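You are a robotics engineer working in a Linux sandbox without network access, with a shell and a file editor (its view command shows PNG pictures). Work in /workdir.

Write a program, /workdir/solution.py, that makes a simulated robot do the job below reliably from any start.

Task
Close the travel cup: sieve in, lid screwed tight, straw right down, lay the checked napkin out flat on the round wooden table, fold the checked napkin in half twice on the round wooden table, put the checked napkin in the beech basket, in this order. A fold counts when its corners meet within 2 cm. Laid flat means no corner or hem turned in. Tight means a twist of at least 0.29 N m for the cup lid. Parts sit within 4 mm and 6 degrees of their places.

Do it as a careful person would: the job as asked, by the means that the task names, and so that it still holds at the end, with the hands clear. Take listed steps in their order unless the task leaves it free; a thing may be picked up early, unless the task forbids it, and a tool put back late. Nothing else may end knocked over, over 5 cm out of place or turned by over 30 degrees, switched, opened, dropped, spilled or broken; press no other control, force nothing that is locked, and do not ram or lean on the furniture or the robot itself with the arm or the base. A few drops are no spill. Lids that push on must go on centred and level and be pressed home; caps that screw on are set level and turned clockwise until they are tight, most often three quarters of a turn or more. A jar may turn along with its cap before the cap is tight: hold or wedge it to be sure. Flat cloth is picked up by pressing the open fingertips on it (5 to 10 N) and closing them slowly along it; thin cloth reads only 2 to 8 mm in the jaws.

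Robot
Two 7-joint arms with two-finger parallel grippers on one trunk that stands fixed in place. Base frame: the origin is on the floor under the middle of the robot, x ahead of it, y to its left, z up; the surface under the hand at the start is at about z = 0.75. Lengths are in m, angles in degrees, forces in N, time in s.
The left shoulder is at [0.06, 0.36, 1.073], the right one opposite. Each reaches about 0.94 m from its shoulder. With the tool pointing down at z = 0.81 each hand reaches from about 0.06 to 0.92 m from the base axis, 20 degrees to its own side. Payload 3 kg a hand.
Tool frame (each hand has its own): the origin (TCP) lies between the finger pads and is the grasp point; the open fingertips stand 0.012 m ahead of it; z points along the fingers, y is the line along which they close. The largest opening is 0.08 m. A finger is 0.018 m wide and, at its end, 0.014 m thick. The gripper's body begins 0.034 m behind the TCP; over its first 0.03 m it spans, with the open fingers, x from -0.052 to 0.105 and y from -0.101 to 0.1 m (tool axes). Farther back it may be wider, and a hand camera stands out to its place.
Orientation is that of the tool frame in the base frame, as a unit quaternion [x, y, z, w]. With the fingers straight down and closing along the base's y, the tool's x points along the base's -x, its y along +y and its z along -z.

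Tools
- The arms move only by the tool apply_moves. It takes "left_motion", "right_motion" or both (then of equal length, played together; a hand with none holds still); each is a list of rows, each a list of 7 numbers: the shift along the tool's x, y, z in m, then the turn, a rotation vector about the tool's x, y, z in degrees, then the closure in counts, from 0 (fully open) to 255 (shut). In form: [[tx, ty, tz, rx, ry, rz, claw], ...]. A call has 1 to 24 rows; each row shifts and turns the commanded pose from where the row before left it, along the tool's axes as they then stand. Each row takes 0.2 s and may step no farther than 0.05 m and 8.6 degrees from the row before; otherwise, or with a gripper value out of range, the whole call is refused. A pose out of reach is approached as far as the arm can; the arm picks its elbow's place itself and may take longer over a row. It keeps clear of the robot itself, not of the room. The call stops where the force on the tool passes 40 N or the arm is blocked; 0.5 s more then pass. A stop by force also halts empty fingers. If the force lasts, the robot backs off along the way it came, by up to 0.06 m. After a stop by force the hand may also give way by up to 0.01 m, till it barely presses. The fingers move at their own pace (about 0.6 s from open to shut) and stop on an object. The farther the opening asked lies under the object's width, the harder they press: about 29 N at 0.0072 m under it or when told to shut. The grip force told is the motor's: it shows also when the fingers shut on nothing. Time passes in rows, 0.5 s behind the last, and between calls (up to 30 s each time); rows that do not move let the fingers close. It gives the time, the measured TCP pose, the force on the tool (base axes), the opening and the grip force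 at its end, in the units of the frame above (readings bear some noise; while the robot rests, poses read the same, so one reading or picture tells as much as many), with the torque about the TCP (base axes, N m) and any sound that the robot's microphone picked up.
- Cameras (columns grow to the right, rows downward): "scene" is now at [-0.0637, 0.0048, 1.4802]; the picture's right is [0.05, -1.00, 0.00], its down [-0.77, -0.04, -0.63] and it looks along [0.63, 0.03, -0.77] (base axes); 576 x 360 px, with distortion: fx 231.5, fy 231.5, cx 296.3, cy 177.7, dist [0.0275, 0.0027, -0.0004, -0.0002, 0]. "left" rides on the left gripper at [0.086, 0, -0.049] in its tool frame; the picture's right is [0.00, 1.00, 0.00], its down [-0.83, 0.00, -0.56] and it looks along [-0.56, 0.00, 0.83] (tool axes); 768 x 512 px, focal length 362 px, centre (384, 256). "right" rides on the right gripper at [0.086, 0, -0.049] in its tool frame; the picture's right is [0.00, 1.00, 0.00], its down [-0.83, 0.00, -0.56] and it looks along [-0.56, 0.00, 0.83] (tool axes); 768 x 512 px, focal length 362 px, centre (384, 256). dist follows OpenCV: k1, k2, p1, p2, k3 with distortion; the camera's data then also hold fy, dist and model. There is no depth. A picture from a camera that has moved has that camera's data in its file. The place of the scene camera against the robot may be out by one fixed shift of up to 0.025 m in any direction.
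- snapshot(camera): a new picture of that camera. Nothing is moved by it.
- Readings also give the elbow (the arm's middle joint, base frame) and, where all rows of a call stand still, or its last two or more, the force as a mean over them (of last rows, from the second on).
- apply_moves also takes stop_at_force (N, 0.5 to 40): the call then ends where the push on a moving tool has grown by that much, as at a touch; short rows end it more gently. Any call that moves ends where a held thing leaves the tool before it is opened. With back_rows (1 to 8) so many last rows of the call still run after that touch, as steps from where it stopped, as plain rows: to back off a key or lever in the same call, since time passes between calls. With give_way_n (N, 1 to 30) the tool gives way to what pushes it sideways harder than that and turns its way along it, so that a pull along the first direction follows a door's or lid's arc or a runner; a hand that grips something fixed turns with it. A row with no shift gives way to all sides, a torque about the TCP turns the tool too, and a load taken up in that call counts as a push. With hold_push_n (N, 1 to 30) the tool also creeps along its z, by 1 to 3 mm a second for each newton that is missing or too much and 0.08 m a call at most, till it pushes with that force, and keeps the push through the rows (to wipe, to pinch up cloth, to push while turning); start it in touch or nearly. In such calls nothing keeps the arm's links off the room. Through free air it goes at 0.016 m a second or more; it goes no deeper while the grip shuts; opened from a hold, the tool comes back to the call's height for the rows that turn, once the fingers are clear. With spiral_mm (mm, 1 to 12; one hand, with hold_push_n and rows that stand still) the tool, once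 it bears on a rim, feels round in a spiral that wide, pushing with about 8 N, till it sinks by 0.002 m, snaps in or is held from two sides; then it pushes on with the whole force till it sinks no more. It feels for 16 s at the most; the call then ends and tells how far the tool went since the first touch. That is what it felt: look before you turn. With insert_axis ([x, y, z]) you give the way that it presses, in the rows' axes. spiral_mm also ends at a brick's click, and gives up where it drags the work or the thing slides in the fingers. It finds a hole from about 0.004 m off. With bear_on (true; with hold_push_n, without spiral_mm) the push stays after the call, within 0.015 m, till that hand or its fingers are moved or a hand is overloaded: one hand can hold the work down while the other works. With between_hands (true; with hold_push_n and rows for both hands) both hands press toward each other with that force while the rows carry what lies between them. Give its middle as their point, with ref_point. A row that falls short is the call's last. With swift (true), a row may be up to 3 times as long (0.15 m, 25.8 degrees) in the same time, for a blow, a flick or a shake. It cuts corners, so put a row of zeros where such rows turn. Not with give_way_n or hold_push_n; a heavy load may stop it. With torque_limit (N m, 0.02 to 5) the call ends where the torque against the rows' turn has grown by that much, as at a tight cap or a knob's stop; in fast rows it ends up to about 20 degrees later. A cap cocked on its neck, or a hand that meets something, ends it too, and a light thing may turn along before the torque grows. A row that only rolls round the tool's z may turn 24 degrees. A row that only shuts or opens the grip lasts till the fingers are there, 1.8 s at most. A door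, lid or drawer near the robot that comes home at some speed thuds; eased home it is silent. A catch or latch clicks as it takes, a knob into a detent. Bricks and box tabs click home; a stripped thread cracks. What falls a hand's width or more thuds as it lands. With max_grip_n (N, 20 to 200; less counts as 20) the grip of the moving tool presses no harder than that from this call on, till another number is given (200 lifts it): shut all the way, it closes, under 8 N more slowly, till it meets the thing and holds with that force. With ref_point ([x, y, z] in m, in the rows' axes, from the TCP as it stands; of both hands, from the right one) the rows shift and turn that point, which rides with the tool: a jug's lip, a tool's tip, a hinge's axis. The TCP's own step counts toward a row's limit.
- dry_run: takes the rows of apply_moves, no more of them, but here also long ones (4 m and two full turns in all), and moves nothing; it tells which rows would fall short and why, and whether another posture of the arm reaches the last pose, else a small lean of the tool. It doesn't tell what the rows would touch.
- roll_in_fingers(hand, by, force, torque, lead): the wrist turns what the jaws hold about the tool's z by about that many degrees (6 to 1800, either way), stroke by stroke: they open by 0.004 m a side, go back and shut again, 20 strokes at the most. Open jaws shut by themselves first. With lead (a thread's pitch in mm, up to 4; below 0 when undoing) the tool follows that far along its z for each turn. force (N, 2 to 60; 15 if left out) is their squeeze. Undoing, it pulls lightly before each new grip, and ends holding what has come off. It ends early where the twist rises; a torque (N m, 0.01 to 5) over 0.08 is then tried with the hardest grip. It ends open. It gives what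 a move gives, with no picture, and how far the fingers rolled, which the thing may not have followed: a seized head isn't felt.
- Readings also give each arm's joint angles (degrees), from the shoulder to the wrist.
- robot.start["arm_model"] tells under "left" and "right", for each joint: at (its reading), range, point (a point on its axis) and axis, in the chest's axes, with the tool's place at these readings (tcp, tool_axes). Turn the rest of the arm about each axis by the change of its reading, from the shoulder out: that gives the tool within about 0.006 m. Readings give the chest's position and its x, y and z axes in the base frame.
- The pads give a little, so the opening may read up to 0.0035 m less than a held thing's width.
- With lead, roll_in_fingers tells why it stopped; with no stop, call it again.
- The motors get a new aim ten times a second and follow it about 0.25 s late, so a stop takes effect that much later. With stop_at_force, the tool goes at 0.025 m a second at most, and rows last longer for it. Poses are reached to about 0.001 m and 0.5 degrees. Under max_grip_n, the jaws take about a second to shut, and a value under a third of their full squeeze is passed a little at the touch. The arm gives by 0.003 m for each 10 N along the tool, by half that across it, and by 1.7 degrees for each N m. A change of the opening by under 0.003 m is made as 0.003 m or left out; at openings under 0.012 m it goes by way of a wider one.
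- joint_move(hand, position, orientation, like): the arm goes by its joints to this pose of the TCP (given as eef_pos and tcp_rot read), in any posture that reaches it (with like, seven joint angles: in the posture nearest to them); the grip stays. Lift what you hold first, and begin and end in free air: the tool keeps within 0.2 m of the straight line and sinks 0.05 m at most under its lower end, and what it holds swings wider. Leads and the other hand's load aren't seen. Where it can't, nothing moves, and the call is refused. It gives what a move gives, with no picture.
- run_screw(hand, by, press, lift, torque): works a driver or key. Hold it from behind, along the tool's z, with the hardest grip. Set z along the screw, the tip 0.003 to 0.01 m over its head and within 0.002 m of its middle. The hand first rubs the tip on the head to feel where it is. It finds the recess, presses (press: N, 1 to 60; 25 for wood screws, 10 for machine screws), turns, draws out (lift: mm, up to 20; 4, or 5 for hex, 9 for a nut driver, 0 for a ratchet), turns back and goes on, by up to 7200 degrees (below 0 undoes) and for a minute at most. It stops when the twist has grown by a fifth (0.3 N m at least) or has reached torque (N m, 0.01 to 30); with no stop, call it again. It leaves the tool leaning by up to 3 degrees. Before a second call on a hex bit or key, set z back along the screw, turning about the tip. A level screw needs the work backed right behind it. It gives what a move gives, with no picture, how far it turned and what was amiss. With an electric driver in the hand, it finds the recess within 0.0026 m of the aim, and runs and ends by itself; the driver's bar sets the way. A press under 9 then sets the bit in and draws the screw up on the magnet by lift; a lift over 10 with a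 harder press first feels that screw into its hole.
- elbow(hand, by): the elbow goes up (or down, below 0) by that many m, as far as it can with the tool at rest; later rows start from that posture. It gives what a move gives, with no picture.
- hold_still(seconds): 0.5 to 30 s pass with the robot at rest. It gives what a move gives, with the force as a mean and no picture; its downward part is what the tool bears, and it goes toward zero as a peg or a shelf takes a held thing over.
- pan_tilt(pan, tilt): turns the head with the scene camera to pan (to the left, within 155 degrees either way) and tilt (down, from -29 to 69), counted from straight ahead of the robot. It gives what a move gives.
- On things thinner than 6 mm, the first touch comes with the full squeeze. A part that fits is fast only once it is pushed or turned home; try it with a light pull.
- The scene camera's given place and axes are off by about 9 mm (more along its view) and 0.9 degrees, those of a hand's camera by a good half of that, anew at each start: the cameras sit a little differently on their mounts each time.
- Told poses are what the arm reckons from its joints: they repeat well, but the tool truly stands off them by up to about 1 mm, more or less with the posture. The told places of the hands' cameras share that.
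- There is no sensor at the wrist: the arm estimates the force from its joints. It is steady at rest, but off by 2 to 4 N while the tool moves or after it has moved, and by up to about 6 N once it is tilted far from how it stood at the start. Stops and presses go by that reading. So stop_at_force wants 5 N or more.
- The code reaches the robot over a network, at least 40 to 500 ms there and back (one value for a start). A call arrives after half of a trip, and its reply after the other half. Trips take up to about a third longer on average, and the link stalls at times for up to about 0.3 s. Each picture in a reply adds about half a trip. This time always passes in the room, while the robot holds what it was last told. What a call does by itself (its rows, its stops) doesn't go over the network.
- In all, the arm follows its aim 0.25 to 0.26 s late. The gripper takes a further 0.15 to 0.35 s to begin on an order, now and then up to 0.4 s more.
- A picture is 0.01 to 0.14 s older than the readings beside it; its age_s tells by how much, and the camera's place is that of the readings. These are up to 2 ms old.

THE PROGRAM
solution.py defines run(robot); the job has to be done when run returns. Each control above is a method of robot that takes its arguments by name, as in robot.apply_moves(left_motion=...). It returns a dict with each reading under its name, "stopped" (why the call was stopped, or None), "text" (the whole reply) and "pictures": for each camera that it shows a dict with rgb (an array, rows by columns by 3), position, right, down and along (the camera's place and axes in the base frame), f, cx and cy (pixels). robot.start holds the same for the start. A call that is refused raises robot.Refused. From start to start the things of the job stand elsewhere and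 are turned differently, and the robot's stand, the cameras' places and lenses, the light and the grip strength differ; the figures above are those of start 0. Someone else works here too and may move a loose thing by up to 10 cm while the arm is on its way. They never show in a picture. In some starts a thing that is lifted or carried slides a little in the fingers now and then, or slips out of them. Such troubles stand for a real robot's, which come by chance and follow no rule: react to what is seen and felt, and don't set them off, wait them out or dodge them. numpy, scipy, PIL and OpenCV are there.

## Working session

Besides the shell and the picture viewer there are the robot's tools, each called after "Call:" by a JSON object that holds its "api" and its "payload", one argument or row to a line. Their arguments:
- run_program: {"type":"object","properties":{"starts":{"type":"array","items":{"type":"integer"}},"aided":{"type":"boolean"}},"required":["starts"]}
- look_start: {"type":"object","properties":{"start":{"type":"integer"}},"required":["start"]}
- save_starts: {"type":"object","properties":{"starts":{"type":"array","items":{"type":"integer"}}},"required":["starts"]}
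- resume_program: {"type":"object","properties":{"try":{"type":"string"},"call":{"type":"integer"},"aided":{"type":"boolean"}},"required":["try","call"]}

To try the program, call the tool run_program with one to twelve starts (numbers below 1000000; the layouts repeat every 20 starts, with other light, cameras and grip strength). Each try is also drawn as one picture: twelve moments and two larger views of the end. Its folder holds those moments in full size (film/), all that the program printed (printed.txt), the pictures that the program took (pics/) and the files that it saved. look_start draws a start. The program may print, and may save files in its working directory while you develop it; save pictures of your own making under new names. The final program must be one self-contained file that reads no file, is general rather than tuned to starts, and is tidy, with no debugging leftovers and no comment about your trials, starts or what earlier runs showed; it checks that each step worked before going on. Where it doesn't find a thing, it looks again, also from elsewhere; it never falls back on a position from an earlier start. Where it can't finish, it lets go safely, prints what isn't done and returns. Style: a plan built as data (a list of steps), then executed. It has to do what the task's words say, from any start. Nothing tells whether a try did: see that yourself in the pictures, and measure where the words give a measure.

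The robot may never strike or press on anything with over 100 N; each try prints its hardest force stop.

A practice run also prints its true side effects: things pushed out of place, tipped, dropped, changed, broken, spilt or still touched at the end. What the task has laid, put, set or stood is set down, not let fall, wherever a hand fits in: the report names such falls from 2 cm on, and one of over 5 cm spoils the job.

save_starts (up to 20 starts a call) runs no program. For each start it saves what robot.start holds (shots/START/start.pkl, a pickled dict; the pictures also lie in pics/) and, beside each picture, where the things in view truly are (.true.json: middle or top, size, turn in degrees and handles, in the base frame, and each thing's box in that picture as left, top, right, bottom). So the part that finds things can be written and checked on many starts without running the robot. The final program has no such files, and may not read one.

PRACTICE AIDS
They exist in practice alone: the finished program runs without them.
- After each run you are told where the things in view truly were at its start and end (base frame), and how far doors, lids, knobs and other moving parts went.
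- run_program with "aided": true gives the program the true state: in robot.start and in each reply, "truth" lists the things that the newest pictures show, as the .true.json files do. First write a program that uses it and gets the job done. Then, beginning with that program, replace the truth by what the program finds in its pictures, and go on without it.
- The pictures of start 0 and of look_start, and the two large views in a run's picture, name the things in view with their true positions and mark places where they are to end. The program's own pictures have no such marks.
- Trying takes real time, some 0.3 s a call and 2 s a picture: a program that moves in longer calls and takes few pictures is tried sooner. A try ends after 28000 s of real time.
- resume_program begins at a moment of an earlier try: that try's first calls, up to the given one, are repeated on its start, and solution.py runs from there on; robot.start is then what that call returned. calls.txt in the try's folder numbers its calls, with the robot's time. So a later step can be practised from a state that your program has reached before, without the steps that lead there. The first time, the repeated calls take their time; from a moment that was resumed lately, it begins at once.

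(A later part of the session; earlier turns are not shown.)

```bash
cd /workdir; ls; wc -l src/*; cat tools/build.sh; cat tools/smoke.py
```

```text
__pycache__
pics
runs
shots
solution.py
src
start0
tmp
tools
    87 src/a_head.py
   258 src/b_vision.py
    59 src/c_things.py
   142 src/d_napkin.py
   218 src/e_arms.py
   137 src/f_scene.py
   283 src/g_cup.py
   623 src/h_cloth.py
    53 src/y_plan.py
    69 src/z_practice.py
  1929 total
#!/bin/bash
# build.sh [experiment file] : solution.py from src parts (+ practice wrapper and experiment)
cd /workdir
if [ -n "$1" ]; then cat src/[a-y]_*.py src/z_practice.py $1 > solution.py; else cat src/[a-y]_*.py > solution.py; fi
python3 -m py_compile solution.py && wc -l solution.py
"""smoke test: kinematic fake robot with a flat rendered table; napkin state from the calling step"""
import sys,os,pickle,json,traceback,time; sys.path.insert(0,'/workdir/tools')
import numpy as np,cv2
from fake import Fake; from vis import load; from snaps import snaps
from scipy.spatial.transform import Rotation as Rot
os.makedirs('/workdir/tmp/dry',exist_ok=True); os.chdir('/workdir/tmp/dry'); os.system('rm -f log.txt snaps.jsonl')
G={}; exec(compile(open('/workdir/solution.py').read(),'solution.py','exec'),G)
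k=int(sys.argv[1]); O=np.r_[G['SHIFT'][k],0]; S=snaps(f'/workdir/runs/032_start{k}')
mount=pickle.load(open('/workdir/tmp/cal021b.pkl','rb'))
real=lambda cam,tag:[load(s['file']) for s in S if s['cam']==cam and s['tag']==tag]
class F(Fake):
    near={}; rect=None; draped=1e9
    def __init__(s,k):
        super().__init__(k); s.worst=1
    def apply_moves(s,**kw):
        for h in('left','right'):
            if h+'_motion' in kw:
                p=np.array(s.st[h+'_eef_pos']); R=Rot.from_quat(s.st[h+'_tcp_rot'])
                for r in kw[h+'_motion']:
                    p=p+R.apply(r[:3]); R=R*Rot.from_rotvec(r[3:6],degrees=True); f=R.as_matrix()[:,2]; w=p-0.207*f-G['SHOULDER'][h]
                    sp=min(0.719-np.hypot(w@f,np.linalg.norm(np.cross(w,f))-0.088),np.hypot(w@f,np.linalg.norm(np.cross(w,f))-0.088)-0.21)
                    if sp<0.0: print('\nREACH',h,round(sp,3),np.round(p-O,3),[x.name for x in traceback.extract_stack()[-8:-1]]); break
                    sc=G.get('SC')
                    if sc and 'block' in sc.poses and (step:=[x.name for x in traceback.extract_stack()]) :
                        q=((sc.obstacles()-p)@R.as_matrix())[:,None]; B=G['hand_boxes'](0.08*(1-r[6]/255)); c=np.linalg.norm(np.maximum(np.maximum(B[:,0::2]-q,q-B[:,1::2]),0),axis=2).min()
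                        key=h[0]+':'+'<'.join(x for x in step[::-1] if x not in('apply_moves','call','feel','move','go','each','practise','run','<module>','sl','dr','do','execute'))
                        if c<min(0.014,s.near.get(key,(1,))[0]): s.near[key]=(round(float(c),4),G['mm'](p-O))
        return super().apply_moves(**kw)
    def joint_move(s,**k): s.st[k['hand']+'_eef_pos']=np.array(k['position']); s.st[k['hand']+'_tcp_rot']=np.array(k['orientation']); return dict(s.st)
    def snapshot(s,camera):
        names=[f.name for f in traceback.extract_stack()]; fr={f.f_code.co_name:f for f,_ in traceback.walk_stack(None)}
        if camera=='scene': return dict(pictures={camera:load(f'/workdir/shots/{k}/pics/000_scene.png')})
        if 'survey' in names: return dict(pictures={camera:s.q[camera].pop(0)})
        if 'flatten' in names and s.st['time']<s.draped: return dict(pictures={camera:real('right','')[0 if 'look' in names else -1]})
        n=G['NW']
        if 'flatten' in names: s.rect=(n.lane(-0.02),.33,.33,0)
        if 'is_flat' in names: s.rect=(n.lane(0),.33,.33,0)
        if 'fold_once' in names: s.rect=(n.lane(-fr['fold_once'].f_locals['back']),.33,.33,0)
        if 'is_folded_once' in names: s.rect=(n.lane(-0.095),.168,.33,0)
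        if 'fold_twice' in names and 'look' in names: s.rect=(s.slid,.33,.168,n.fold_azimuth)
        if 'fold_twice' in names and 'look' not in names and 'drag' in fr['fold_twice'].f_locals: s.rect=(s.slid+(0.0825-fr['fold_twice'].f_locals['drag'])*G['unit'](n.fold_azimuth),.165,.165,n.fold_azimuth)
        if n.floor>.75: s.rect=(n.scene.place('basket'),.165,.165,n.fold_azimuth)
        p=np.array(s.st[camera+'_eef_pos']); R=Rot.from_quat(s.st[camera+'_tcp_rot']).as_matrix()
        c=dict(position=p+R@[0.086,0,-0.049],right=R[:,1],down=R@[-0.827,0,-0.5622],along=R@[-0.5622,0,0.827],f=362.5,cx=384.,cy=256.,rgb=np.zeros((512,768,3)))
        v=G['View'](c,n.scene.mounts[camera]); px=np.stack(np.meshgrid(np.arange(768.),np.arange(512.)),-1); im=np.zeros((512,768,3),np.uint8)+np.uint8([180,115,85])
        P=v.points(px,.751)-s.rect[0]; a=P@G['unit'](s.rect[3])+s.rect[1]/2; b=P@G['unit'](s.rect[3]+90)+s.rect[2]/2; m=(a>0)&(a<s.rect[1])&(b>0)&(b<s.rect[2])
        im[m]=(215,220,205); im[m&(a%.033<.0225)&(b%.033<.0225)]=(85,160,100)
        P=np.abs(v.points(px,.788)-O-(.651,-.656,0)); im[(P[...,0]<.116)&(P[...,1]<.116)&~m]=(200,140,70); c["rgb"]=im; cv2.imwrite("last.png",im[:,:,::-1])
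        return dict(pictures={camera:c})
f=F(k); slide=G['NapkinWork'].slide
def sl(self,*a): slide(self,*a); f.slid=G['at'](self.arms.place('right'),.751)
G['NapkinWork'].slide=sl; drape=G['NapkinWork'].drape
def dr(self): drape(self); f.draped=0
G['NapkinWork'].drape=dr
bodies=G['Arms'].bodies; view=G['Scene'].view
def vw(self,hand):
    v=view(self,hand); G['SC']=self
    if 'block' in self.poses:
        for n,z in(('sieve',.889),('lid',.893),('straw',.948)): self.poses[n][:3]=G['at'](self.place('cup'),z)
    if np.linalg.norm(v.position-self.arms.place(hand)-self.arms.axes(hand)@[0.086,0,-0.049])>0.018: v.fingers=[]
    return v
G['Scene'].view=vw
init=G['NapkinWork'].__init__
def ini(self,*a): init(self,*a); G['NW']=self
G['NapkinWork'].__init__=ini; tc=G['Napkin'].top_corner; cnt=[0]
def top(self,tip,inward,w):
    tc(self,tip,inward,w); cnt[0]+=1; big=cnt[0]%12; return tip+(.02 if big<5 else .004)*G['unit'](inward[0])+(.012 if big<7 else .002)*G['unit'](inward[1]),.9
G['Napkin'].top_corner=top
import glob
def survey(self):
    self.__dict__.update(pickle.load(open(glob.glob(f'/workdir/runs/032_start{k}/state_flat_*.pkl')[0],'rb'))['scene']); self.travel('left',G['PARK']['left'])
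G['Scene'].survey=survey
def flatten(self): self.choose_lane(); f.draped=0; self.look()
G['NapkinWork'].flatten=flatten
G['SKIP']=G.get('SKIP') or ('sieve','lid','straw'); t=time.time(); G['run'](f); print('\nrobot time',round(f.st['time']),'cpu',round(time.time()-t))
for k_,v_ in f.near.items(): print('NEAR',k_,v_)
if len(sys.argv)>2: n=G['NW']; print(n.seen.quad(0)-O,n.seen.whole,n.seen.checks,{k:np.round(v[:3]-O,3) for k,v in n.scene.poses.items()})
```

```bash
cd /workdir; cat src/h_cloth.py
```

```text
# ---------------------------------------------------------------- the napkin's steps

TOUCH = TABLE + 0.016
HELD = TABLE + 0.028
HALF = NAPKIN / 2
BASKET_FLOOR = TABLE + 0.005


def square_outline(long, wide):
    corners = rectangle(long, wide, 0.001)
    return np.vstack([corners[::8], hull(corners, corners[:, :2], 40)[0]])


def best_choice(cost, bounds):
    return differential_evolution(cost, bounds, popsize=8, maxiter=40, tol=0, atol=3e-5, polish=False, seed=0).x


def side_by_side(middle, z, azimuth, half, pitch=0.0, splay=0.0, **more):
    """Waypoints for both hands, abreast of each other and with their cameras outward.

    `pitch` leans the fingers forward; `splay` leans the wrists apart, the right one 3 degrees less than the left.
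    """
    forward, left = unit(azimuth), unit(azimuth + 90)
    leans = {"left": -splay * left, "right": max(splay - 3, 0) * left}
    return {hand: dict(to=at(middle + SIDE[hand] * half * left, z), azimuth=azimuth + 90 * SIDE[hand],
                       lean=pitch * forward + leans[hand], **more) for hand in HANDS}


def by_hand(*stages):
    """Turn stages that give each hand a waypoint into a list of waypoints for each hand."""
    return {hand: [stage[hand] for stage in stages] for hand in stages[0]}


class NapkinWork:
    """Flattens, folds and stows the napkin.

    The work is done in a lane: the free square of the table that lies nearest to the robot.
    """

    CORNER_INSET, CORNER_SPAN = 0.013, 0.04
    PINCH_INSET, PINCH_SPAN, PINCH_PUSH = 0.011, 0.06, 12
    END_INSET, END_SPAN, END_PUSH, END_TILT = 0.015, 0.078, 22, 0.7
    SHORT_FLAP, LONG_FLAP, CARRY = 0.048, 0.068, 0.055
    STROKE_PUSH, DRAW_PUSH, DRAW_TILT = 14, 12, 0.8
    OVERHANG, EDGE_LEAN, EDGE_GAP = 0.044, 50, 0.012

    def __init__(self, arms, scene):
        self.arms, self.scene = arms, scene
        self.centre, self.azimuth, self.seen, self.white = None, 0.0, None, {}
        self.fold_azimuth, self.loose_corner, self.floor, self.elbow = 0.0, None, TABLE, ELBOW_UP

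    # -- looking

    def lane(self, along, across=0.0, z=TABLE):
        return at(self.centre + along * unit(self.azimuth) + across * unit(self.azimuth + 90), z)

    def choose_lane(self):
        square, near = square_outline(NAPKIN, NAPKIN), self.scene.napkin_place

        def cost(choice):
            gap = self.scene.free(placed(square, np.r_[choice[:2], 0, 0, 0, choice[2]])).min()
            return -min(gap, 0.012) + 0.02 * length(choice[:2]) + 1e-4 * abs(choice[2])

        choice = best_choice(cost, [(near[0] - 0.15, near[0] + 0.15), (near[1] - 0.2, near[1] + 0.2), (-20, 20)])
        self.centre, self.azimuth = at(choice, TABLE), choice[2]

    def napkin_in(self, view, height=0.001):
        others, colour = (self.scene.bodies().values(), pale) if self.floor == TABLE else ((), unwooden)
        return Napkin(view, self.scene.napkin_place, others, self.floor + height, colour)

    def look(self, target=None, distance=0.42, height=0.001):
        """Look down on the whole napkin with the right hand, from elsewhere if the first view misses some of it."""
        target = self.lane(0) if target is None else at(target, TABLE)
        self.keep_left_clear()
        self.set_elbow(ELBOW_UP)
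        self.seen = None
        for farther in (0.0, 0.05, 0.12):
            sight = looking_at(target, distance + farther, self.azimuth + 180, 24, 10)
            view = self.scene.view_from("right", dict(sight, jaws=OPEN))
            for name in ("tray", "basket", "lid"):
                self.scene.watch(view, name)
            try:
                self.seen = self.napkin_in(view, height)
            except Failed:
                continue
            target = self.scene.napkin_place = self.seen.middle
            if self.seen.whole:
                break
        if self.seen is None:
            raise Failed("the napkin is not to be seen")
        return self.seen

    def keep_left_clear(self):
        rest = self.lane(-0.15, 0.41, 1.0)
        if self.arms.place("left")[1] < rest[1] - 0.02:
            self.scene.travel("left", dict(to=rest, azimuth=90, lean=LEVEL, jaws=OPEN))

    def set_elbow(self, elbow):
        if elbow != self.elbow:
            self.scene.travel("right", dict(to=(0.47, -0.46, 1.0), azimuth=270, lean=LEVEL, jaws=OPEN))
            self.arms.swing("right", elbow)
            self.elbow = elbow

    # -- handling

    def land(self, spots, push=8):
        """Set the fingertips down on their spots."""
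        for hand, spot in spots.items():
            self.scene.travel(hand, dict(spot, z=TABLE + 0.085))
        self.arms.move({hand: [dict(z=spot["to"][2] + 0.02), dict(z=spot["to"][2], rows=2)]
                        for hand, spot in spots.items()})
        self.arms.press({hand: [dict(rows=4)] for hand in spots}, push)

    def slide(self, spot, azimuth, jaws, *way):
        """Draw the cloth over the table under the right hand's fingertips."""
        self.land({"right": dict(to=at(spot, TOUCH), azimuth=azimuth, lean=LEVEL, jaws=jaws)})
        self.arms.press({"right": [*way, dict(rows=1)]}, 8.5, step=0.012, turn=4)
        self.arms.go("right", dict(z=TABLE + 0.07))

    def take_up(self, spots, closing, push):
        """Land, close the jaws along the cloth and lift it a little; `closing` gives a hand's next waypoints.

        Where a hand gets no hold, the cloth is spread out again.
        """
        arms = self.arms
        self.land(spots)
        for _ in range(4):
            if not arms.feel({hand: closing(hand) for hand in spots}, hold_push_n=push, max_grip_n=20):
                break
        arms.each(spots, dict(z=HELD, lean=LEVEL), dict(rows=2), max_grip_n=200)
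        if not self.holds_cloth(spots):
            self.spread(spots)
            raise Failed("the fingers get no hold on the cloth")

    def spread(self, spots):
        """Put the gathered cloth down and open the jaws along it, back to the spots where they landed."""
        arms = self.arms
        arms.move({hand: [dict(z=spot["to"][2] + 0.003, lean=spot["lean"], rows=2)] for hand, spot in spots.items()})
        arms.press({hand: [dict(rows=3), dict(to=spot["to"][:2], jaws=spot["jaws"], rows=10), dict(rows=2)]
                    for hand, spot in spots.items()}, 8)
        arms.each(spots, dict(z=TABLE + 0.07))

    def holds_cloth(self, hands=HANDS):
        return all(0.0008 < self.arms.width(hand) < 0.012 for hand in hands)

    def check_grip(self, hands=HANDS):
        if not self.holds_cloth(hands):
            raise Failed("the cloth has slipped out of the jaws")

    def scoop(self, hems, inward, span, push=12, tilt=2, z=TOUCH):
        """Take hems: one finger pins the cloth while the other comes from the bare table and gathers it."""
        def closing(hand):
            left = max(self.arms.width(hand) - 0.013, 0)
            gather = dict(jaws=0.013 if left else 0, by=left / 2 * inward, rows=1 + int(left / 0.0045))
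            return [gather, dict(jaws=0, by=0.004 * inward * (self.arms.width(hand) > 0.005)), dict(rows=2)]

        spots = {}
        for hand, hem in hems.items():
            spot = reaching(hand, at(hem + (span / 2 - 0.003) * inward, z), heading(inward) + 90 * SIDE[hand],
                            np.cross(inward, UP), 0.004)
            spots[hand] = dict(spot, lean=spot["lean"] + tilt * inward, jaws=span)
        self.take_up(spots, closing, push)

    def draw_top(self, hem):
        """Pin the lower layers at a hem with one finger and draw the top layer up to it with the other."""
        way, obstacles = min(hem.short - 0.004, 0.04), self.scene.obstacles()
        place = at(hem.place - (hem.short + 0.019) / 2 * hem.outward, TOUCH + 0.001)
        spots = [reaching("right", place, heading(hem.outward) + turn, np.cross(hem.outward, UP), 0.004)
                 for turn in (-90, 90)]
        spots = [dict(spot, lean=spot["lean"] - self.DRAW_TILT * hem.outward, jaws=hem.short + 0.014) for spot in spots]
        spot = max(spots, key=lambda spot: min(clearance(obstacles, spot), 0.006)
                   - 1e-5 * abs(wrap(spot["azimuth"] - MID_AZIMUTH["right"])))
        if clearance(obstacles, spot) > 0.003:
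            self.land({"right": spot}, self.DRAW_PUSH)
            draw = dict(jaws=spot["jaws"] - way, by=way / 2 * hem.outward, rows=1 + int(way / 0.003))
            self.arms.feel({"right": [draw, dict(rows=2)]}, hold_push_n=self.DRAW_PUSH, max_grip_n=20)
            self.arms.go("right", dict(by=0.05 * UP))

    def even_out(self, hems):
        """Draw the top layer out wherever it ends short; `hems` looks how the layers meet."""
        for _ in range(3):
            hem = max(hems(), key=lambda hem: hem.short)
            if hem.short < 0.014:
                break
            self.draw_top(hem)

    def between_hands(self):
        """The middle between the hands, the direction square to their line, and half their spacing."""
        left, right = map(self.arms.place, HANDS)
        return (left + right) / 2, heading(left - right) - 90, length(left - right) / 2

    def carrying(self, keys, step, hinged=False):
        """Waypoints for both hands through keys of (middle, height, azimuth, half spacing), leaning as reach asks."""
        keys = np.array([np.r_[middle[:2], rest] for middle, *rest in keys])
        ways = {hand: [] for hand in HANDS}
        for before, after in zip(keys, keys[1:]):
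            count = 1 + int((length((after - before)[:3]) + 0.003 * abs(after - before)[3]) / step)
            for key in np.linspace(before, after, count + 1)[1:]:
                for hand, pose in side_by_side(at(key), *key[2:]).items():
                    ways[hand].append(reaching(hand, pose["to"], pose["azimuth"], unit(key[3]) if hinged else None))
        return ways

    def carry(self, *keys, step=0.025, hinged=False):
        self.arms.move(self.carrying(keys, step, hinged), step=1.5 * step)
        self.check_grip()

    def lift_off(self):
        self.arms.move({hand: [dict(by=0.05 * UP), dict(by=0.09 * UP + 0.04 * unit(self.azimuth + 135 * SIDE[hand]))]
                        for hand in HANDS})

    # -- laying it out flat

    def open_corner(self, napkin, hand, partner=None):
        """The open corner that suits a hand best; with a partner, one that shares a hem with it."""
        corners = [corner for corner in napkin.corners() if corner.doubt < 0.45
                   and (partner is None or (corner.white_hems - partner.white_hems) % 2)]
        if not corners:
            raise Failed("no corner of the napkin lies open")
        return min(corners, key=lambda corner: length(corner.tip - self.lane(-HALF, SIDE[hand] * HALF)) + corner.doubt / 3)

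    def draw_out(self, napkin):
        """Draw a corner out of the heap, to where the left hand can take it."""
        corner, toward = self.open_corner(napkin, "left"), unit(self.azimuth + 105)
        spot = corner.tip + 0.028 * unit(corner.inward)
        least = 0.11 if napkin.area < 0.6 * NAPKIN ** 2 else 0.0
        way = next((way for way in np.arange(least, 0.3, 0.005) if spare_reach(
            "left", dict(to=spot + way * toward + 0.01 * UP, azimuth=60, lean=LEVEL)) > 0.012), least)
        if way:
            self.slide(spot, corner.inward - 90, 0.012, dict(by=way * toward))
        return bool(way)

    def take_corner(self, hand, corner):
        inward = corner.inward + 45 * SIDE[hand]
        self.scoop({hand: corner.tip + self.CORNER_INSET * unit(inward - 90 * SIDE[hand])}, unit(inward), self.CORNER_SPAN)

    def drape(self):
        """Lift the held hem till the napkin hangs free, then lay it down from its far hem toward the robot."""
        arms, azimuth, half = self.arms, self.azimuth, HALF - self.CORNER_INSET
        middle, start, now = self.between_hands()
        top = (self.lane(-0.06), TABLE + 0.37, azimuth)
        self.carry((middle, HELD, start, now), (middle, TABLE + 0.05, start, min(now, half - 0.012)),
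                   (self.lane(-0.07), TABLE + 0.17, azimuth, half - 0.012), (*top, half - 0.012), step=0.03)
        arms.feel(self.carrying([(*top, half - 0.012), (*top, half + 0.002)], 0.025), stop_at_force=5)
        half, far = self.between_hands()[2] - 0.002, 0.17
        while spare_reach("left", reaching("left", self.lane(far, half, TABLE + 0.31), 90)) < 0.003:
            far -= 0.005
        curve = [(self.lane(far - back), TABLE + height, azimuth, half) for back, height in (
            (0, 0.335), (0.003, 0.30), (0.135, 0.195), (0.24, 0.095), (0.298, 0.05), (0.313, 0.035))]
        self.carry((*top, half), curve[0], step=0.03)
        arms.each(HANDS, dict(rows=3))
        self.carry(*curve)
        arms.each(HANDS, dict(jaws=0.06, by=-0.025 * unit(azimuth), rows=5), dict(rows=1), dict(z=TABLE + 0.06), step=0.01)
        self.lift_off()

    def flatten(self):
        self.choose_lane()
        napkin = self.look()
        if self.draw_out(napkin):
            napkin = self.look()
        first = self.open_corner(napkin, "left")
        near = self.open_corner(napkin, "right", first).tip
        self.scene.travel("right", dict(to=self.lane(-0.02, -0.2, 1.0), azimuth=self.azimuth + 230))
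        self.take_corner("left", first)
        for _ in range(3):
            view = self.scene.view_from("right", looking_at(at(near, TABLE), 0.30, self.azimuth + 230, 20, 8))
            second = self.open_corner(self.napkin_in(view), "right", first)
            with suppress(Failed):
                self.take_corner("right", second)
                break
        self.check_grip()
        self.drape()
        far_left, far_right = self.look().quad(self.azimuth)[:2]
        far, forward = (far_left + far_right) / 2, unit(self.azimuth)
        pull = self.lane(HALF) - far
        pull += max(0.02 - pull @ forward, 0) * forward
        skew = wrap(heading(far_left - far_right) - 90 - self.azimuth)
        self.slide(far - 0.03 * forward, self.azimuth + 180, OPEN, dict(by=at(pull), turn=-skew, rows=2))

    def is_flat(self):
        napkin = self.look()
        tips = np.array([corner.tip for corner in napkin.corners() if corner.doubt < 0.6]).reshape(-1, 3)
        quad = napkin.quad(self.azimuth)
        sharp = all(length(tips - corner).min(initial=1) < 0.0135 for corner in quad)
        return sharp and napkin.checks >= 98 and length(quad - np.roll(quad, 1, 0)).min() > NAPKIN - 0.015

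    # -- the first fold

    def midline_spots(self, napkin):
        """Where the hands pinch the two ends of the line that halves the napkin."""
        far_left, far_right, near_right, near_left = napkin.quad(self.azimuth)
        left, back = normed(far_left + near_left - far_right - near_right), normed(near_left - far_left)
        self.white = {"far": napkin.has_white_hem(-back), "left": napkin.has_white_hem(left)}
        ends = {}
        for hand, far, near in (("left", far_left, near_left), ("right", far_right, near_right)):
            outward, along = SIDE[hand] * left, normed(near - far)
            end = napkin.edge((far + near) / 2 - 0.04 * outward, outward)
< truncated lines 298-382 >
...ddle, azimuth, drag, obstacles):
        forward = unit(azimuth)
        strip = placed(square_outline(NAPKIN + 0.01, HALF + 0.005), np.r_[middle, 0, 0, azimuth])
        end = middle + (HALF / 2 - drag) * forward
        packet = placed(square_outline(HALF + 0.01, HALF + 0.01), np.r_[end, 0, 0, azimuth])
        reach, room = self.margins(self.fold_stages(middle - HALF * forward, azimuth, drag), obstacles)
        gaps = np.minimum([self.scene.free(np.vstack([strip, packet])).min(), reach, room - 0.008], 0.008)
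        return -gaps.sum() + 0.025 * drag - 0.018 * middle[0] + 1e-4 * abs(azimuth - self.azimuth)

    def glide(self, outline, start, goal, grip_turn, overhang=0.02):
        """Slide the folded cloth past the things about; `start` and `goal` each give its middle and its azimuth."""
        way, turn = [], goal[1] - start[1]
        for share in np.linspace(0, 1, 10)[1:]:
            straight = start[0] + share * (goal[0] - start[0])
            places = grid(straight, 0.06 * (share < 1), 0.004).reshape(-1, 3)
            turned = placed(outline, [0, 0, 0, 0, 0, start[1] + share * turn])
            gaps = self.scene.free(places[:, None] + turned, overhang).min(1)
            worth = np.minimum(gaps, 0.012) - 0.1 * length(places - straight)
            way.append(dict(to=places[worth.argmax(), :2], turn=turn / 9))
        self.slide(start[0], start[1] + grip_turn, OPEN, *way)

    def turn_strip(self, napkin):
        """Turn the strip end on to the robot and slide it to where both hands can fold it."""
        obstacles = self.scene.obstacles()
        obstacles = obstacles[length((obstacles - self.centre)[:, :2]) < 0.35]
        along, across, skew, _ = best_choice(
            lambda c: self.fold_cost(self.lane(c[0], c[1]), self.azimuth + c[2], c[3], obstacles),
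            [(-0.04, 0.12), (-0.09, 0.09), (-12, 12), (0, 0.2)])
        start = (napkin.quad(self.fold_azimuth).mean(0), self.fold_azimuth)
        goal = self.scene.napkin_place, self.fold_azimuth = self.lane(along, across), self.azimuth + skew
        self.glide(square_outline(NAPKIN + 0.01, HALF + 0.005), start, goal, 270)

    def fold_twice(self):
        """Take the strip's near end by both corners and lay it on the far end."""
        self.turn_strip(self.seen)
        far = self.take_end(self.look())
        self.carry_over(far)
        grips = self.lay_flap(far)
        self.loose_corner = far["right"]
        self.keep_left_clear()
        for share in (0.5, 0.96, 0):
            grip, corner = ((1 - share) * places["right"] + share * places["left"] for places in (grips, far))
            self.unroll(grip, self.fold_azimuth, (corner - grip) @ unit(self.fold_azimuth))
        self.even_out(self.packet_hems)

    def take_end(self, napkin):
        """Scoop up the strip's near end and draw it back as far as the fold needs; returns the far corners."""
        far_left, far_right, near_right, near_left = quad = napkin.quad(self.fold_azimuth)
        azimuth = self.fold_azimuth = heading(far_left + far_right - near_left - near_right)
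        forward, left, obstacles = unit(azimuth), unit(azimuth + 90), self.scene.obstacles()
        drag = min(np.arange(0, 0.2, 0.004), key=lambda drag: self.fold_cost(quad.mean(0), azimuth, drag, obstacles))
        hems = {}
        for hand, corner in (("right", near_right), ("left", near_left)):
            outward = SIDE[hand] * left
            side = napkin.edge(corner + 0.04 * (forward - outward), outward, 0.035)
            hems[hand] = napkin.edge(side - self.END_INSET * outward, -forward)
        self.set_elbow(ELBOW_OUT)
        self.scoop(hems, forward, self.END_SPAN, self.END_PUSH, self.END_TILT, TOUCH + 0.001)
        middle, start, half = self.between_hands()
        self.arms.move(by_hand(side_by_side(middle - 0.3 * drag * forward, HELD, start, half - 0.0005, 0, 5),
                               side_by_side(middle - drag * forward, HELD, start, half - 0.0005, -6, 6)), step=0.015)
        self.scene.napkin_place = quad.mean(0) - drag * forward
        return {"left": far_left - drag * forward, "right": far_right - drag * forward}

    def see_far_corners(self, far):
        """Bring the far corners up to date from the hands' cameras; returns what each of them shows of the napkin."""
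        self.check_grip()
        seen = {hand: self.napkin_in(self.scene.view(hand), 0.003) for hand in HANDS}
        for hand, napkin in seen.items():
            tip = napkin.tip(far[hand], unit(self.fold_azimuth + 45 * SIDE[hand]))
            far[hand] = far[hand] if tip is None else tip
        return seen

    def carry_over(self, far):
        """Carry the held end over the strip and pin it down where a long flap would reach the far corners."""
        arms, (middle, start, half), azimuth = self.arms, self.between_hands(), self.fold_azimuth
        forward, left = unit(azimuth), unit(azimuth + 90)

        def near_goal(back, z, pitch, splay, **more):
            place = (far["left"] + far["right"]) / 2 - (self.LONG_FLAP + back) * forward
            place += ((far["right"] - place) @ left + self.END_INSET + half - 0.002) * left
            skew = np.clip(wrap(heading(far["left"] - far["right"]) - 90 - azimuth), -6, 6)
            return side_by_side(place, z, azimuth + skew, half, pitch, splay, **more)

        arms.move(by_hand(side_by_side(middle + 0.01 * forward, HELD + 0.007, start, half, -6, 6),
                          side_by_side(middle + self.CARRY * forward, HELD + self.CARRY, start, half, 0, 6),
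                          near_goal(self.CARRY, TOUCH + self.CARRY, 0, 6), near_goal(0.028, TOUCH + 0.03, 4, 4),
                          {hand: dict(rows=2) for hand in HANDS}), step=0.015)
        self.see_far_corners(far)
        arms.move(by_hand(near_goal(0.001, TOUCH + 0.005, 4, 3), near_goal(0, TOUCH + 0.003, 4, 3, rows=2)), step=0.015)
        arms.press({hand: [dict(rows=4)] for hand in HANDS}, 6)

    def flap_pull(self, hand, napkin, corner):
        """How much farther a hand should draw the held end; the checks behind its fingers tell the flap's length."""
        forward, inward = unit(self.fold_azimuth), unit(self.fold_azimuth - 90 * SIDE[hand])
        behind = at(self.arms.place(hand), TABLE + 0.004) - 0.04 * forward - 0.011 * inward
        usual = 0.04 + (self.SHORT_FLAP + self.LONG_FLAP) / 2 + 0.003
        hem = -napkin.seam(behind, -forward, inward, not self.white["left"], 1, -usual)
        pull, pose = np.clip((corner - behind) @ forward + 0.002 - hem, 0, 0.03), self.arms.waypoint(self.arms.aim[hand])
        while pull > 0 and clearance(self.scene.obstacles(), dict(pose, to=pose["to"] + (pull + 0.02) * forward)) < 0.004:
            pull = max(pull - 0.003, 0)
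        return pull

    def lay_flap(self, far):
        """Draw the held end on till its hem will meet the far one and let go of it; returns where the hands were."""
        arms, forward = self.arms, unit(self.fold_azimuth)
        for _ in range(2):
            pulls = {hand: self.flap_pull(hand, seen, far[hand]) for hand, seen in self.see_far_corners(far).items()}
            if max(pulls.values()) < 0.004:
                break
            arms.move({hand: [dict(z=TOUCH + 0.006, rows=2), dict(by=pull * forward, rows=4), dict(z=TOUCH + 0.003)]
                       for hand, pull in pulls.items()})
            arms.press({hand: [dict(rows=4)] for hand in HANDS}, 6)
        grips = {hand: arms.place(hand) for hand in HANDS}
        arms.press({hand: [dict(jaws=0.04, by=0.019 * forward + 0.001 * UP, rows=4), dict(rows=2)] for hand in HANDS}, 6)
        arms.each(HANDS, dict(z=TOUCH + 0.009, rows=2), dict(z=TOUCH + 0.06), step=0.015)
        self.lift_off()
        return grips

    def unroll(self, place, azimuth, flap):
        """Lay the gathered hem out: one finger pins the cloth while the other strokes on, and so up to the hem."""
        arms, forward, hem = self.arms, unit(azimuth), np.clip(flap - 0.008, 0.035, 0.07)

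        def stance(z, behind, ahead, pitch, rows=1):
            """The waypoint with the two fingers that far ahead of the place, and leaning forward by the pitch."""
            slope, jaws = np.sin(np.radians(pitch)), ahead - behind
            shift = (behind + jaws / 2 - 0.012 * slope) * forward + (jaws / 2 + 0.01) * abs(slope) * UP
            return dict(to=at(place, z) + shift, azimuth=azimuth - 90, lean=pitch * forward, jaws=jaws, rows=rows)

        start = (-0.05, -0.046, 0.8)
        stroke = [(-0.05, -0.015, 0.8, 4), (-0.05, 0.03, 10, 6), (-0.05, 0.03, 10), (-0.05, 0.03, 0, 3)]
        step = [(-0.05, 0.03, -5, 2), (0, 0.03, -8, 5), (0, 0.03, -8), (0, 0.03, 0.8, 2)]
        iron = [(0, hem, 0.8, 4), (0, hem, -1, 2), (0, hem, -1, 3)]
        self.land({"right": stance(TOUCH + 0.003, *start)}, self.STROKE_PUSH)
        z = arms.aim["right"][2] - stance(0, *start)["to"][2]
        arms.press({"right": [stance(z, *key) for key in stroke + step + iron]}, self.STROKE_PUSH)
        arms.go("right", dict(by=0.01 * UP), dict(z=TOUCH + 0.06))

    def packet(self):
        """Look straight down on the corner at which the napkin's own four corners lie; returns the packet's quad."""
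        napkin = self.look(self.loose_corner + 0.035 * unit(self.fold_azimuth + 135), 0.32, 0.005)
        quad = napkin.quad(self.fold_azimuth)
        self.loose_corner, self.fold_azimuth = quad[1], heading(quad[3] - quad[1]) - 135
        return quad

    def packet_hems(self):
        """How the layers meet at the loose corners of the napkin folded twice."""
        tip, white = self.packet()[1], (not self.white["left"], not self.white["far"])
        return self.seen.hems(tip, (self.fold_azimuth + 180, self.fold_azimuth + 90), white)

    def is_folded_twice(self):
        short = length([max(hem.short, 0) for hem in self.packet_hems()])
        quad = self.seen.quad(self.fold_azimuth)
        return short < 0.022 and length(quad - np.roll(quad, 1, 0)).max() < HALF + 0.03 and self.seen.checks >= 22

    # -- into the basket

    def stow(self):
        """Take the packet by its four corners together and lay it along a diagonal of the basket."""
        self.find_basket()
        edge, inward = self.slide_to_edge(self.packet())
        self.take_at_edge(edge, inward)
        self.lay_in_basket(inward)

    def find_basket(self):
        scene = self.scene
        sight = looking_at(scene.place("basket"), 0.36, self.azimuth + 180, 24, 10)
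        if not scene.refind([scene.view_from("right", sight)], "basket"):
            raise Failed("the basket is not to be seen")

    def under_edge(self, edge, inward, out, height, jaws=OPEN, **more):
        """The waypoint with the right hand's lower fingertip that far outside the table's edge and above it."""
        pose = dict(azimuth=inward + 90, lean=self.EDGE_LEAN * unit(inward), jaws=jaws, **more)
        tip = edge - out * unit(inward) + height * UP
        return dict(pose, to=tip + tool_axes(pose["azimuth"], pose["lean"]) @ (0, jaws / 2, -0.012))

    def slide_to_edge(self, quad):
        """Slide the packet till its loose corners hang over the table's edge; returns that place and the way in."""
        table, square = self.scene.place("table"), square_outline(HALF + 0.008, HALF + 0.008)
        to_middle, toward = length(quad[1] - quad.mean(0)), heading(SHOULDER["right"] - table)

        def layout(bearing, skew):
            edge, inward = table + TABLE_RADIUS * unit(bearing), bearing - 180 + skew
            return edge, inward, edge + (to_middle - self.OVERHANG) * unit(inward)

        def cost(choice):
            edge, inward, middle = layout(*choice)
            room = self.scene.free(placed(square, np.r_[middle, 0, 0, inward - 135]), 0.08).min()
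            reach = spare_reach("right", self.under_edge(edge, inward, 0.045, 0))
            return -min(room, 0.012) - 0.15 * min(reach, 0.08) + 5e-5 * abs(choice[1])

        edge, inward, middle = layout(*best_choice(cost, [(toward % 360 + 5, toward % 360 + 45), (-10, 18)]))
        start = (quad.mean(0), self.fold_azimuth)
        self.glide(square, start, (middle, wrap(inward - 135, self.fold_azimuth - 90)), 225, 0.08)
        return edge, inward

    def take_at_edge(self, edge, inward):
        """Hook the lower finger under the hanging corners, raise them and shut the jaws on them."""
        arms, at_edge = self.arms, partial(self.under_edge, edge, inward)
        self.scene.travel("right", dict(to=edge + 0.2 * UP + 0.05 * unit(inward), azimuth=inward + 90, jaws=OPEN))
        arms.swing("right", ELBOW_IN, at_edge(0.03, 0.11))
        arms.go("right", at_edge(0.045, 0.05), at_edge(0.048, -0.052), dict(rows=1))
        arms.feel({"right": [at_edge(0.007, -0.052)]}, stop_at_force=6)
        arms.go("right", at_edge(0.008, -0.03), at_edge(0.01, -0.012), at_edge(self.EDGE_GAP, 0.002), dict(rows=1),
                step=0.008)
        arms.go("right", at_edge(self.EDGE_GAP, 0.002, 0.013, rows=10), at_edge(self.EDGE_GAP, 0.002, 0), dict(rows=2),
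                max_grip_n=200)
        arms.go("right", dict(by=0.04 * UP + 0.005 * unit(inward)), step=0.015)
        self.check_grip(["right"])

    def lay_in_basket(self, inward):
        arms, basket, flap = self.arms, self.scene.place("basket"), self.OVERHANG - self.EDGE_GAP
        hang = HALF * np.sqrt(2) - flap + 0.004
        top, near = TOUCH + hang, flap - 0.105

        def laying(azimuth):
            return [reaching("right", at(basket + along * unit(azimuth), z), azimuth + 90) for along, z in (
                (0.135, top + 0.055), (0.135, top), (near + 0.025, TABLE + 0.055), (near, TABLE + 0.035))]

        azimuth = wrap(self.scene.poses["basket"][5] + 45, inward, 90)
        arms.go("right", dict(by=0.5 * hang * unit(inward), z=top + 0.05, lean=LEVEL), dict(rows=3), step=0.02)
        way = laying(azimuth)
        arms.go("right", way[0], dict(rows=4), *way[1:], step=0.015, turn=5)
        self.check_grip(["right"])
        arms.go("right", dict(jaws=0.03, by=-0.012 * unit(azimuth), rows=6), dict(rows=2), dict(z=TABLE + 0.1))
        self.floor, self.scene.napkin_place = BASKET_FLOOR, basket
        self.loose_corner, self.fold_azimuth = basket - 0.12 * unit(azimuth), azimuth - 135

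    def is_stowed(self):
        if not self.is_folded_twice():
            return False
        pose = self.scene.poses["basket"]
        inside = (self.seen.outline - pose[:3]) @ np.stack([unit(pose[5]), unit(pose[5] + 90)], 1)
        return np.abs(inside).max() < 0.114

    def let_go(self):
        """Set down whatever cloth the hands hold, open them and raise them."""
        arms = self.arms
        for hand in HANDS:
            if 0.0008 < arms.width(hand) < 0.02 and arms.aim[hand][2] > HELD + 0.03:
                arms.feel({hand: [dict(z=HELD + 0.03)]}, stop_at_force=10)
        arms.feel({hand: [dict(jaws=0.05), dict(rows=3), dict(z=max(arms.aim[hand][2], 0.88))] for hand in HANDS})
```

```bash
cd /workdir; sed -n 296,384p src/h_cloth.py
```

```text
            outward, along = SIDE[hand] * left, normed(near - far)
            end = napkin.edge((far + near) / 2 - 0.04 * outward, outward)
            ends[hand] = end + napkin.seam(end, along, -outward, self.white["far"]) * along
        left = normed(ends["left"] - ends["right"])
        return {hand: dict(to=at(end - self.PINCH_INSET * SIDE[hand] * left, TOUCH + 0.001),
                           azimuth=heading(SIDE[hand] * left), lean=LEVEL, jaws=self.PINCH_SPAN)
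                for hand, end in ends.items()}

    def margins(self, stages, obstacles):
        """The least reach to spare and the least room from the things about that the hands have at these waypoints."""
        poses = [pair for stage in stages for pair in stage.items()]
        return min(spare_reach(*pair) for pair in poses), min(clearance(obstacles, pose) for _, pose in poses)

    def tent_curve(self, along, across, skew):
        """The keys by which the napkin, hanging from its midline, is laid down that far from the usual place."""
        azimuth, hang = self.azimuth + skew, HALF - self.PINCH_SPAN / 2 + 0.012
        end = self.lane(along - hang - 0.01, across)
        sweep = [(hang + 0.04, hang + 0.045), (hang + 0.04, hang + 0.015)]
        slope = [(height + 0.016, height) for height in np.linspace(hang - 0.012, 0.045, 6)]
        return [(end + ahead * unit(azimuth), TABLE + height, azimuth)
                for ahead, height in [*sweep, *slope, (0.01, 0.03), (0, 0.022)]]

    def tent_cost(self, along, across, skew, obstacles):
        curve = self.tent_curve(along, across, skew)
        end, _, azimuth = curve[-1]
        stages = [{hand: dict(reaching(hand, pose["to"], pose["azimuth"], unit(azimuth)), jaws=0)
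                   for hand, pose in side_by_side(*key, HALF - self.PINCH_INSET).items()} for key in curve]
        pitches = np.array([pose["lean"] @ unit(azimuth) for stage in stages for pose in stage.values()])
        strip = placed(square_outline(HALF, NAPKIN), np.r_[end + 0.055 * unit(azimuth), 0, 0, azimuth])
        gap = min(*self.margins(stages, obstacles), self.scene.free(strip, 0.015).min())
        return (-min(gap, 0.008) + 0.01 * (abs(along) + abs(across))
                + 1e-4 * (abs(skew) + 0.5 * pitches.max() - 2 * min(pitches.min() + 8, 0)))

    def fold_once(self):
        """Lift the napkin by its midline, so that both halves hang alike, and lay it down toward the robot."""
        arms, forward, obstacles = self.arms, unit(self.azimuth), self.scene.obstacles()
        spots = self.midline_spots(self.seen)
        back = max(np.arange(0, 0.1, 0.005), key=lambda back: min(0.003, *self.margins(
            [{hand: dict(spot, to=spot["to"] - back * forward) for hand, spot in spots.items()}], obstacles)) - back / 15)
        if back:
            spot = self.seen.quad(self.azimuth)[2:].mean(0) + 0.03 * forward
            while min(spare_reach("right", dict(to=at(spot - back * forward, TOUCH), azimuth=180, lean=LEVEL)),
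                      self.scene.free(spot - back * forward)) < 0.005:
                spot += 0.005 * forward
            self.slide(spot, self.azimuth + 180, OPEN, dict(by=-back * forward, rows=2))
            spots = self.midline_spots(self.look())
        curve = self.tent_curve(*best_choice(lambda choice: self.tent_cost(*choice, obstacles),
                                             [(-0.03, 0.06), (-0.03, 0.03), (-12, 12)]))
        self.take_up(dict(reversed(spots.items())), lambda hand: [dict(jaws=0), dict(rows=2)], self.PINCH_PUSH)
        middle, start, half = self.between_hands()
        curve, half = [(*key, half - 0.0005) for key in curve], half - 0.0005
        forward = unit(curve[0][2])
        self.carry((middle, HELD, start, half), (middle, curve[0][1], start, half), curve[0], step=0.02, hinged=True)
        arms.each(HANDS, dict(rows=3))
        self.carry(*curve, step=0.015, hinged=True)
        arms.each(HANDS, dict(jaws=0.03, by=-0.013 * forward - 0.001 * UP, rows=3),
                  dict(by=-self.PINCH_SPAN / 3 * forward + 0.003 * UP, rows=2), dict(z=TABLE + 0.05), step=0.012)
        self.lift_off()
        self.fold_azimuth, self.scene.napkin_place = curve[0][2] + 90, curve[-1][0] + HALF / 3 * forward
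        self.even_out(self.strip_hems)

    def strip_hems(self):
        """How the layers meet at the two open corners of the napkin folded once."""
        napkin, white = self.look(self.scene.napkin_place, 0.35, 0.002), self.white
        _, far, near, _ = napkin.quad(self.fold_azimuth)
        along = self.fold_azimuth = heading(far - near)
        return (napkin.hems(far, (along + 90, along + 180), (white["far"], white["left"]))
                + napkin.hems(near, (along + 90, along), (white["far"], not white["left"])))

    def is_folded_once(self):
        short = max(hem.short for hem in self.strip_hems())
        quad = self.seen.quad(self.fold_azimuth)
        far, right, near, _ = length(quad - np.roll(quad, -1, 0))
        return short < 0.02 and right < NAPKIN + 0.022 and max(far, near) < HALF + 0.022 and self.seen.checks >= 45

    # -- the second fold

    def fold_stages(self, near, azimuth, drag):
        """The hands' waypoints that matter when the strip's end at `near` is scooped, drawn back and carried over."""
        half, start, end = HALF / 2 + 0.005 - self.END_INSET, self.LONG_FLAP - drag, NAPKIN - drag - self.SHORT_FLAP
        stages = [(-0.005, TOUCH, 0, 0, 0), (0.036, TOUCH, 0, 0, OPEN), (start, HELD, -8, 6, 0),
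                  (start + self.CARRY, HELD + self.CARRY, 0, 6, 0), (end - 0.075, TOUCH + self.CARRY, 0, 6, 0),
                  (end, TOUCH, 6, 3, 0), (end + 0.02, TOUCH, 8, 3, 0.04), (end + 0.02, TOUCH + 0.05, 8, 3, 0.04)]
        return [side_by_side(near + along * unit(azimuth), z, azimuth, half, pitch, splay, jaws=jaws)
                for along, z, pitch, splay, jaws in stages]

    def fold_cost(self, middle, azimuth, drag, obstacles):
        forward = unit(azimuth)
        strip = placed(square_outline(NAPKIN + 0.01, HALF + 0.005), np.r_[middle, 0, 0, azimuth])
```

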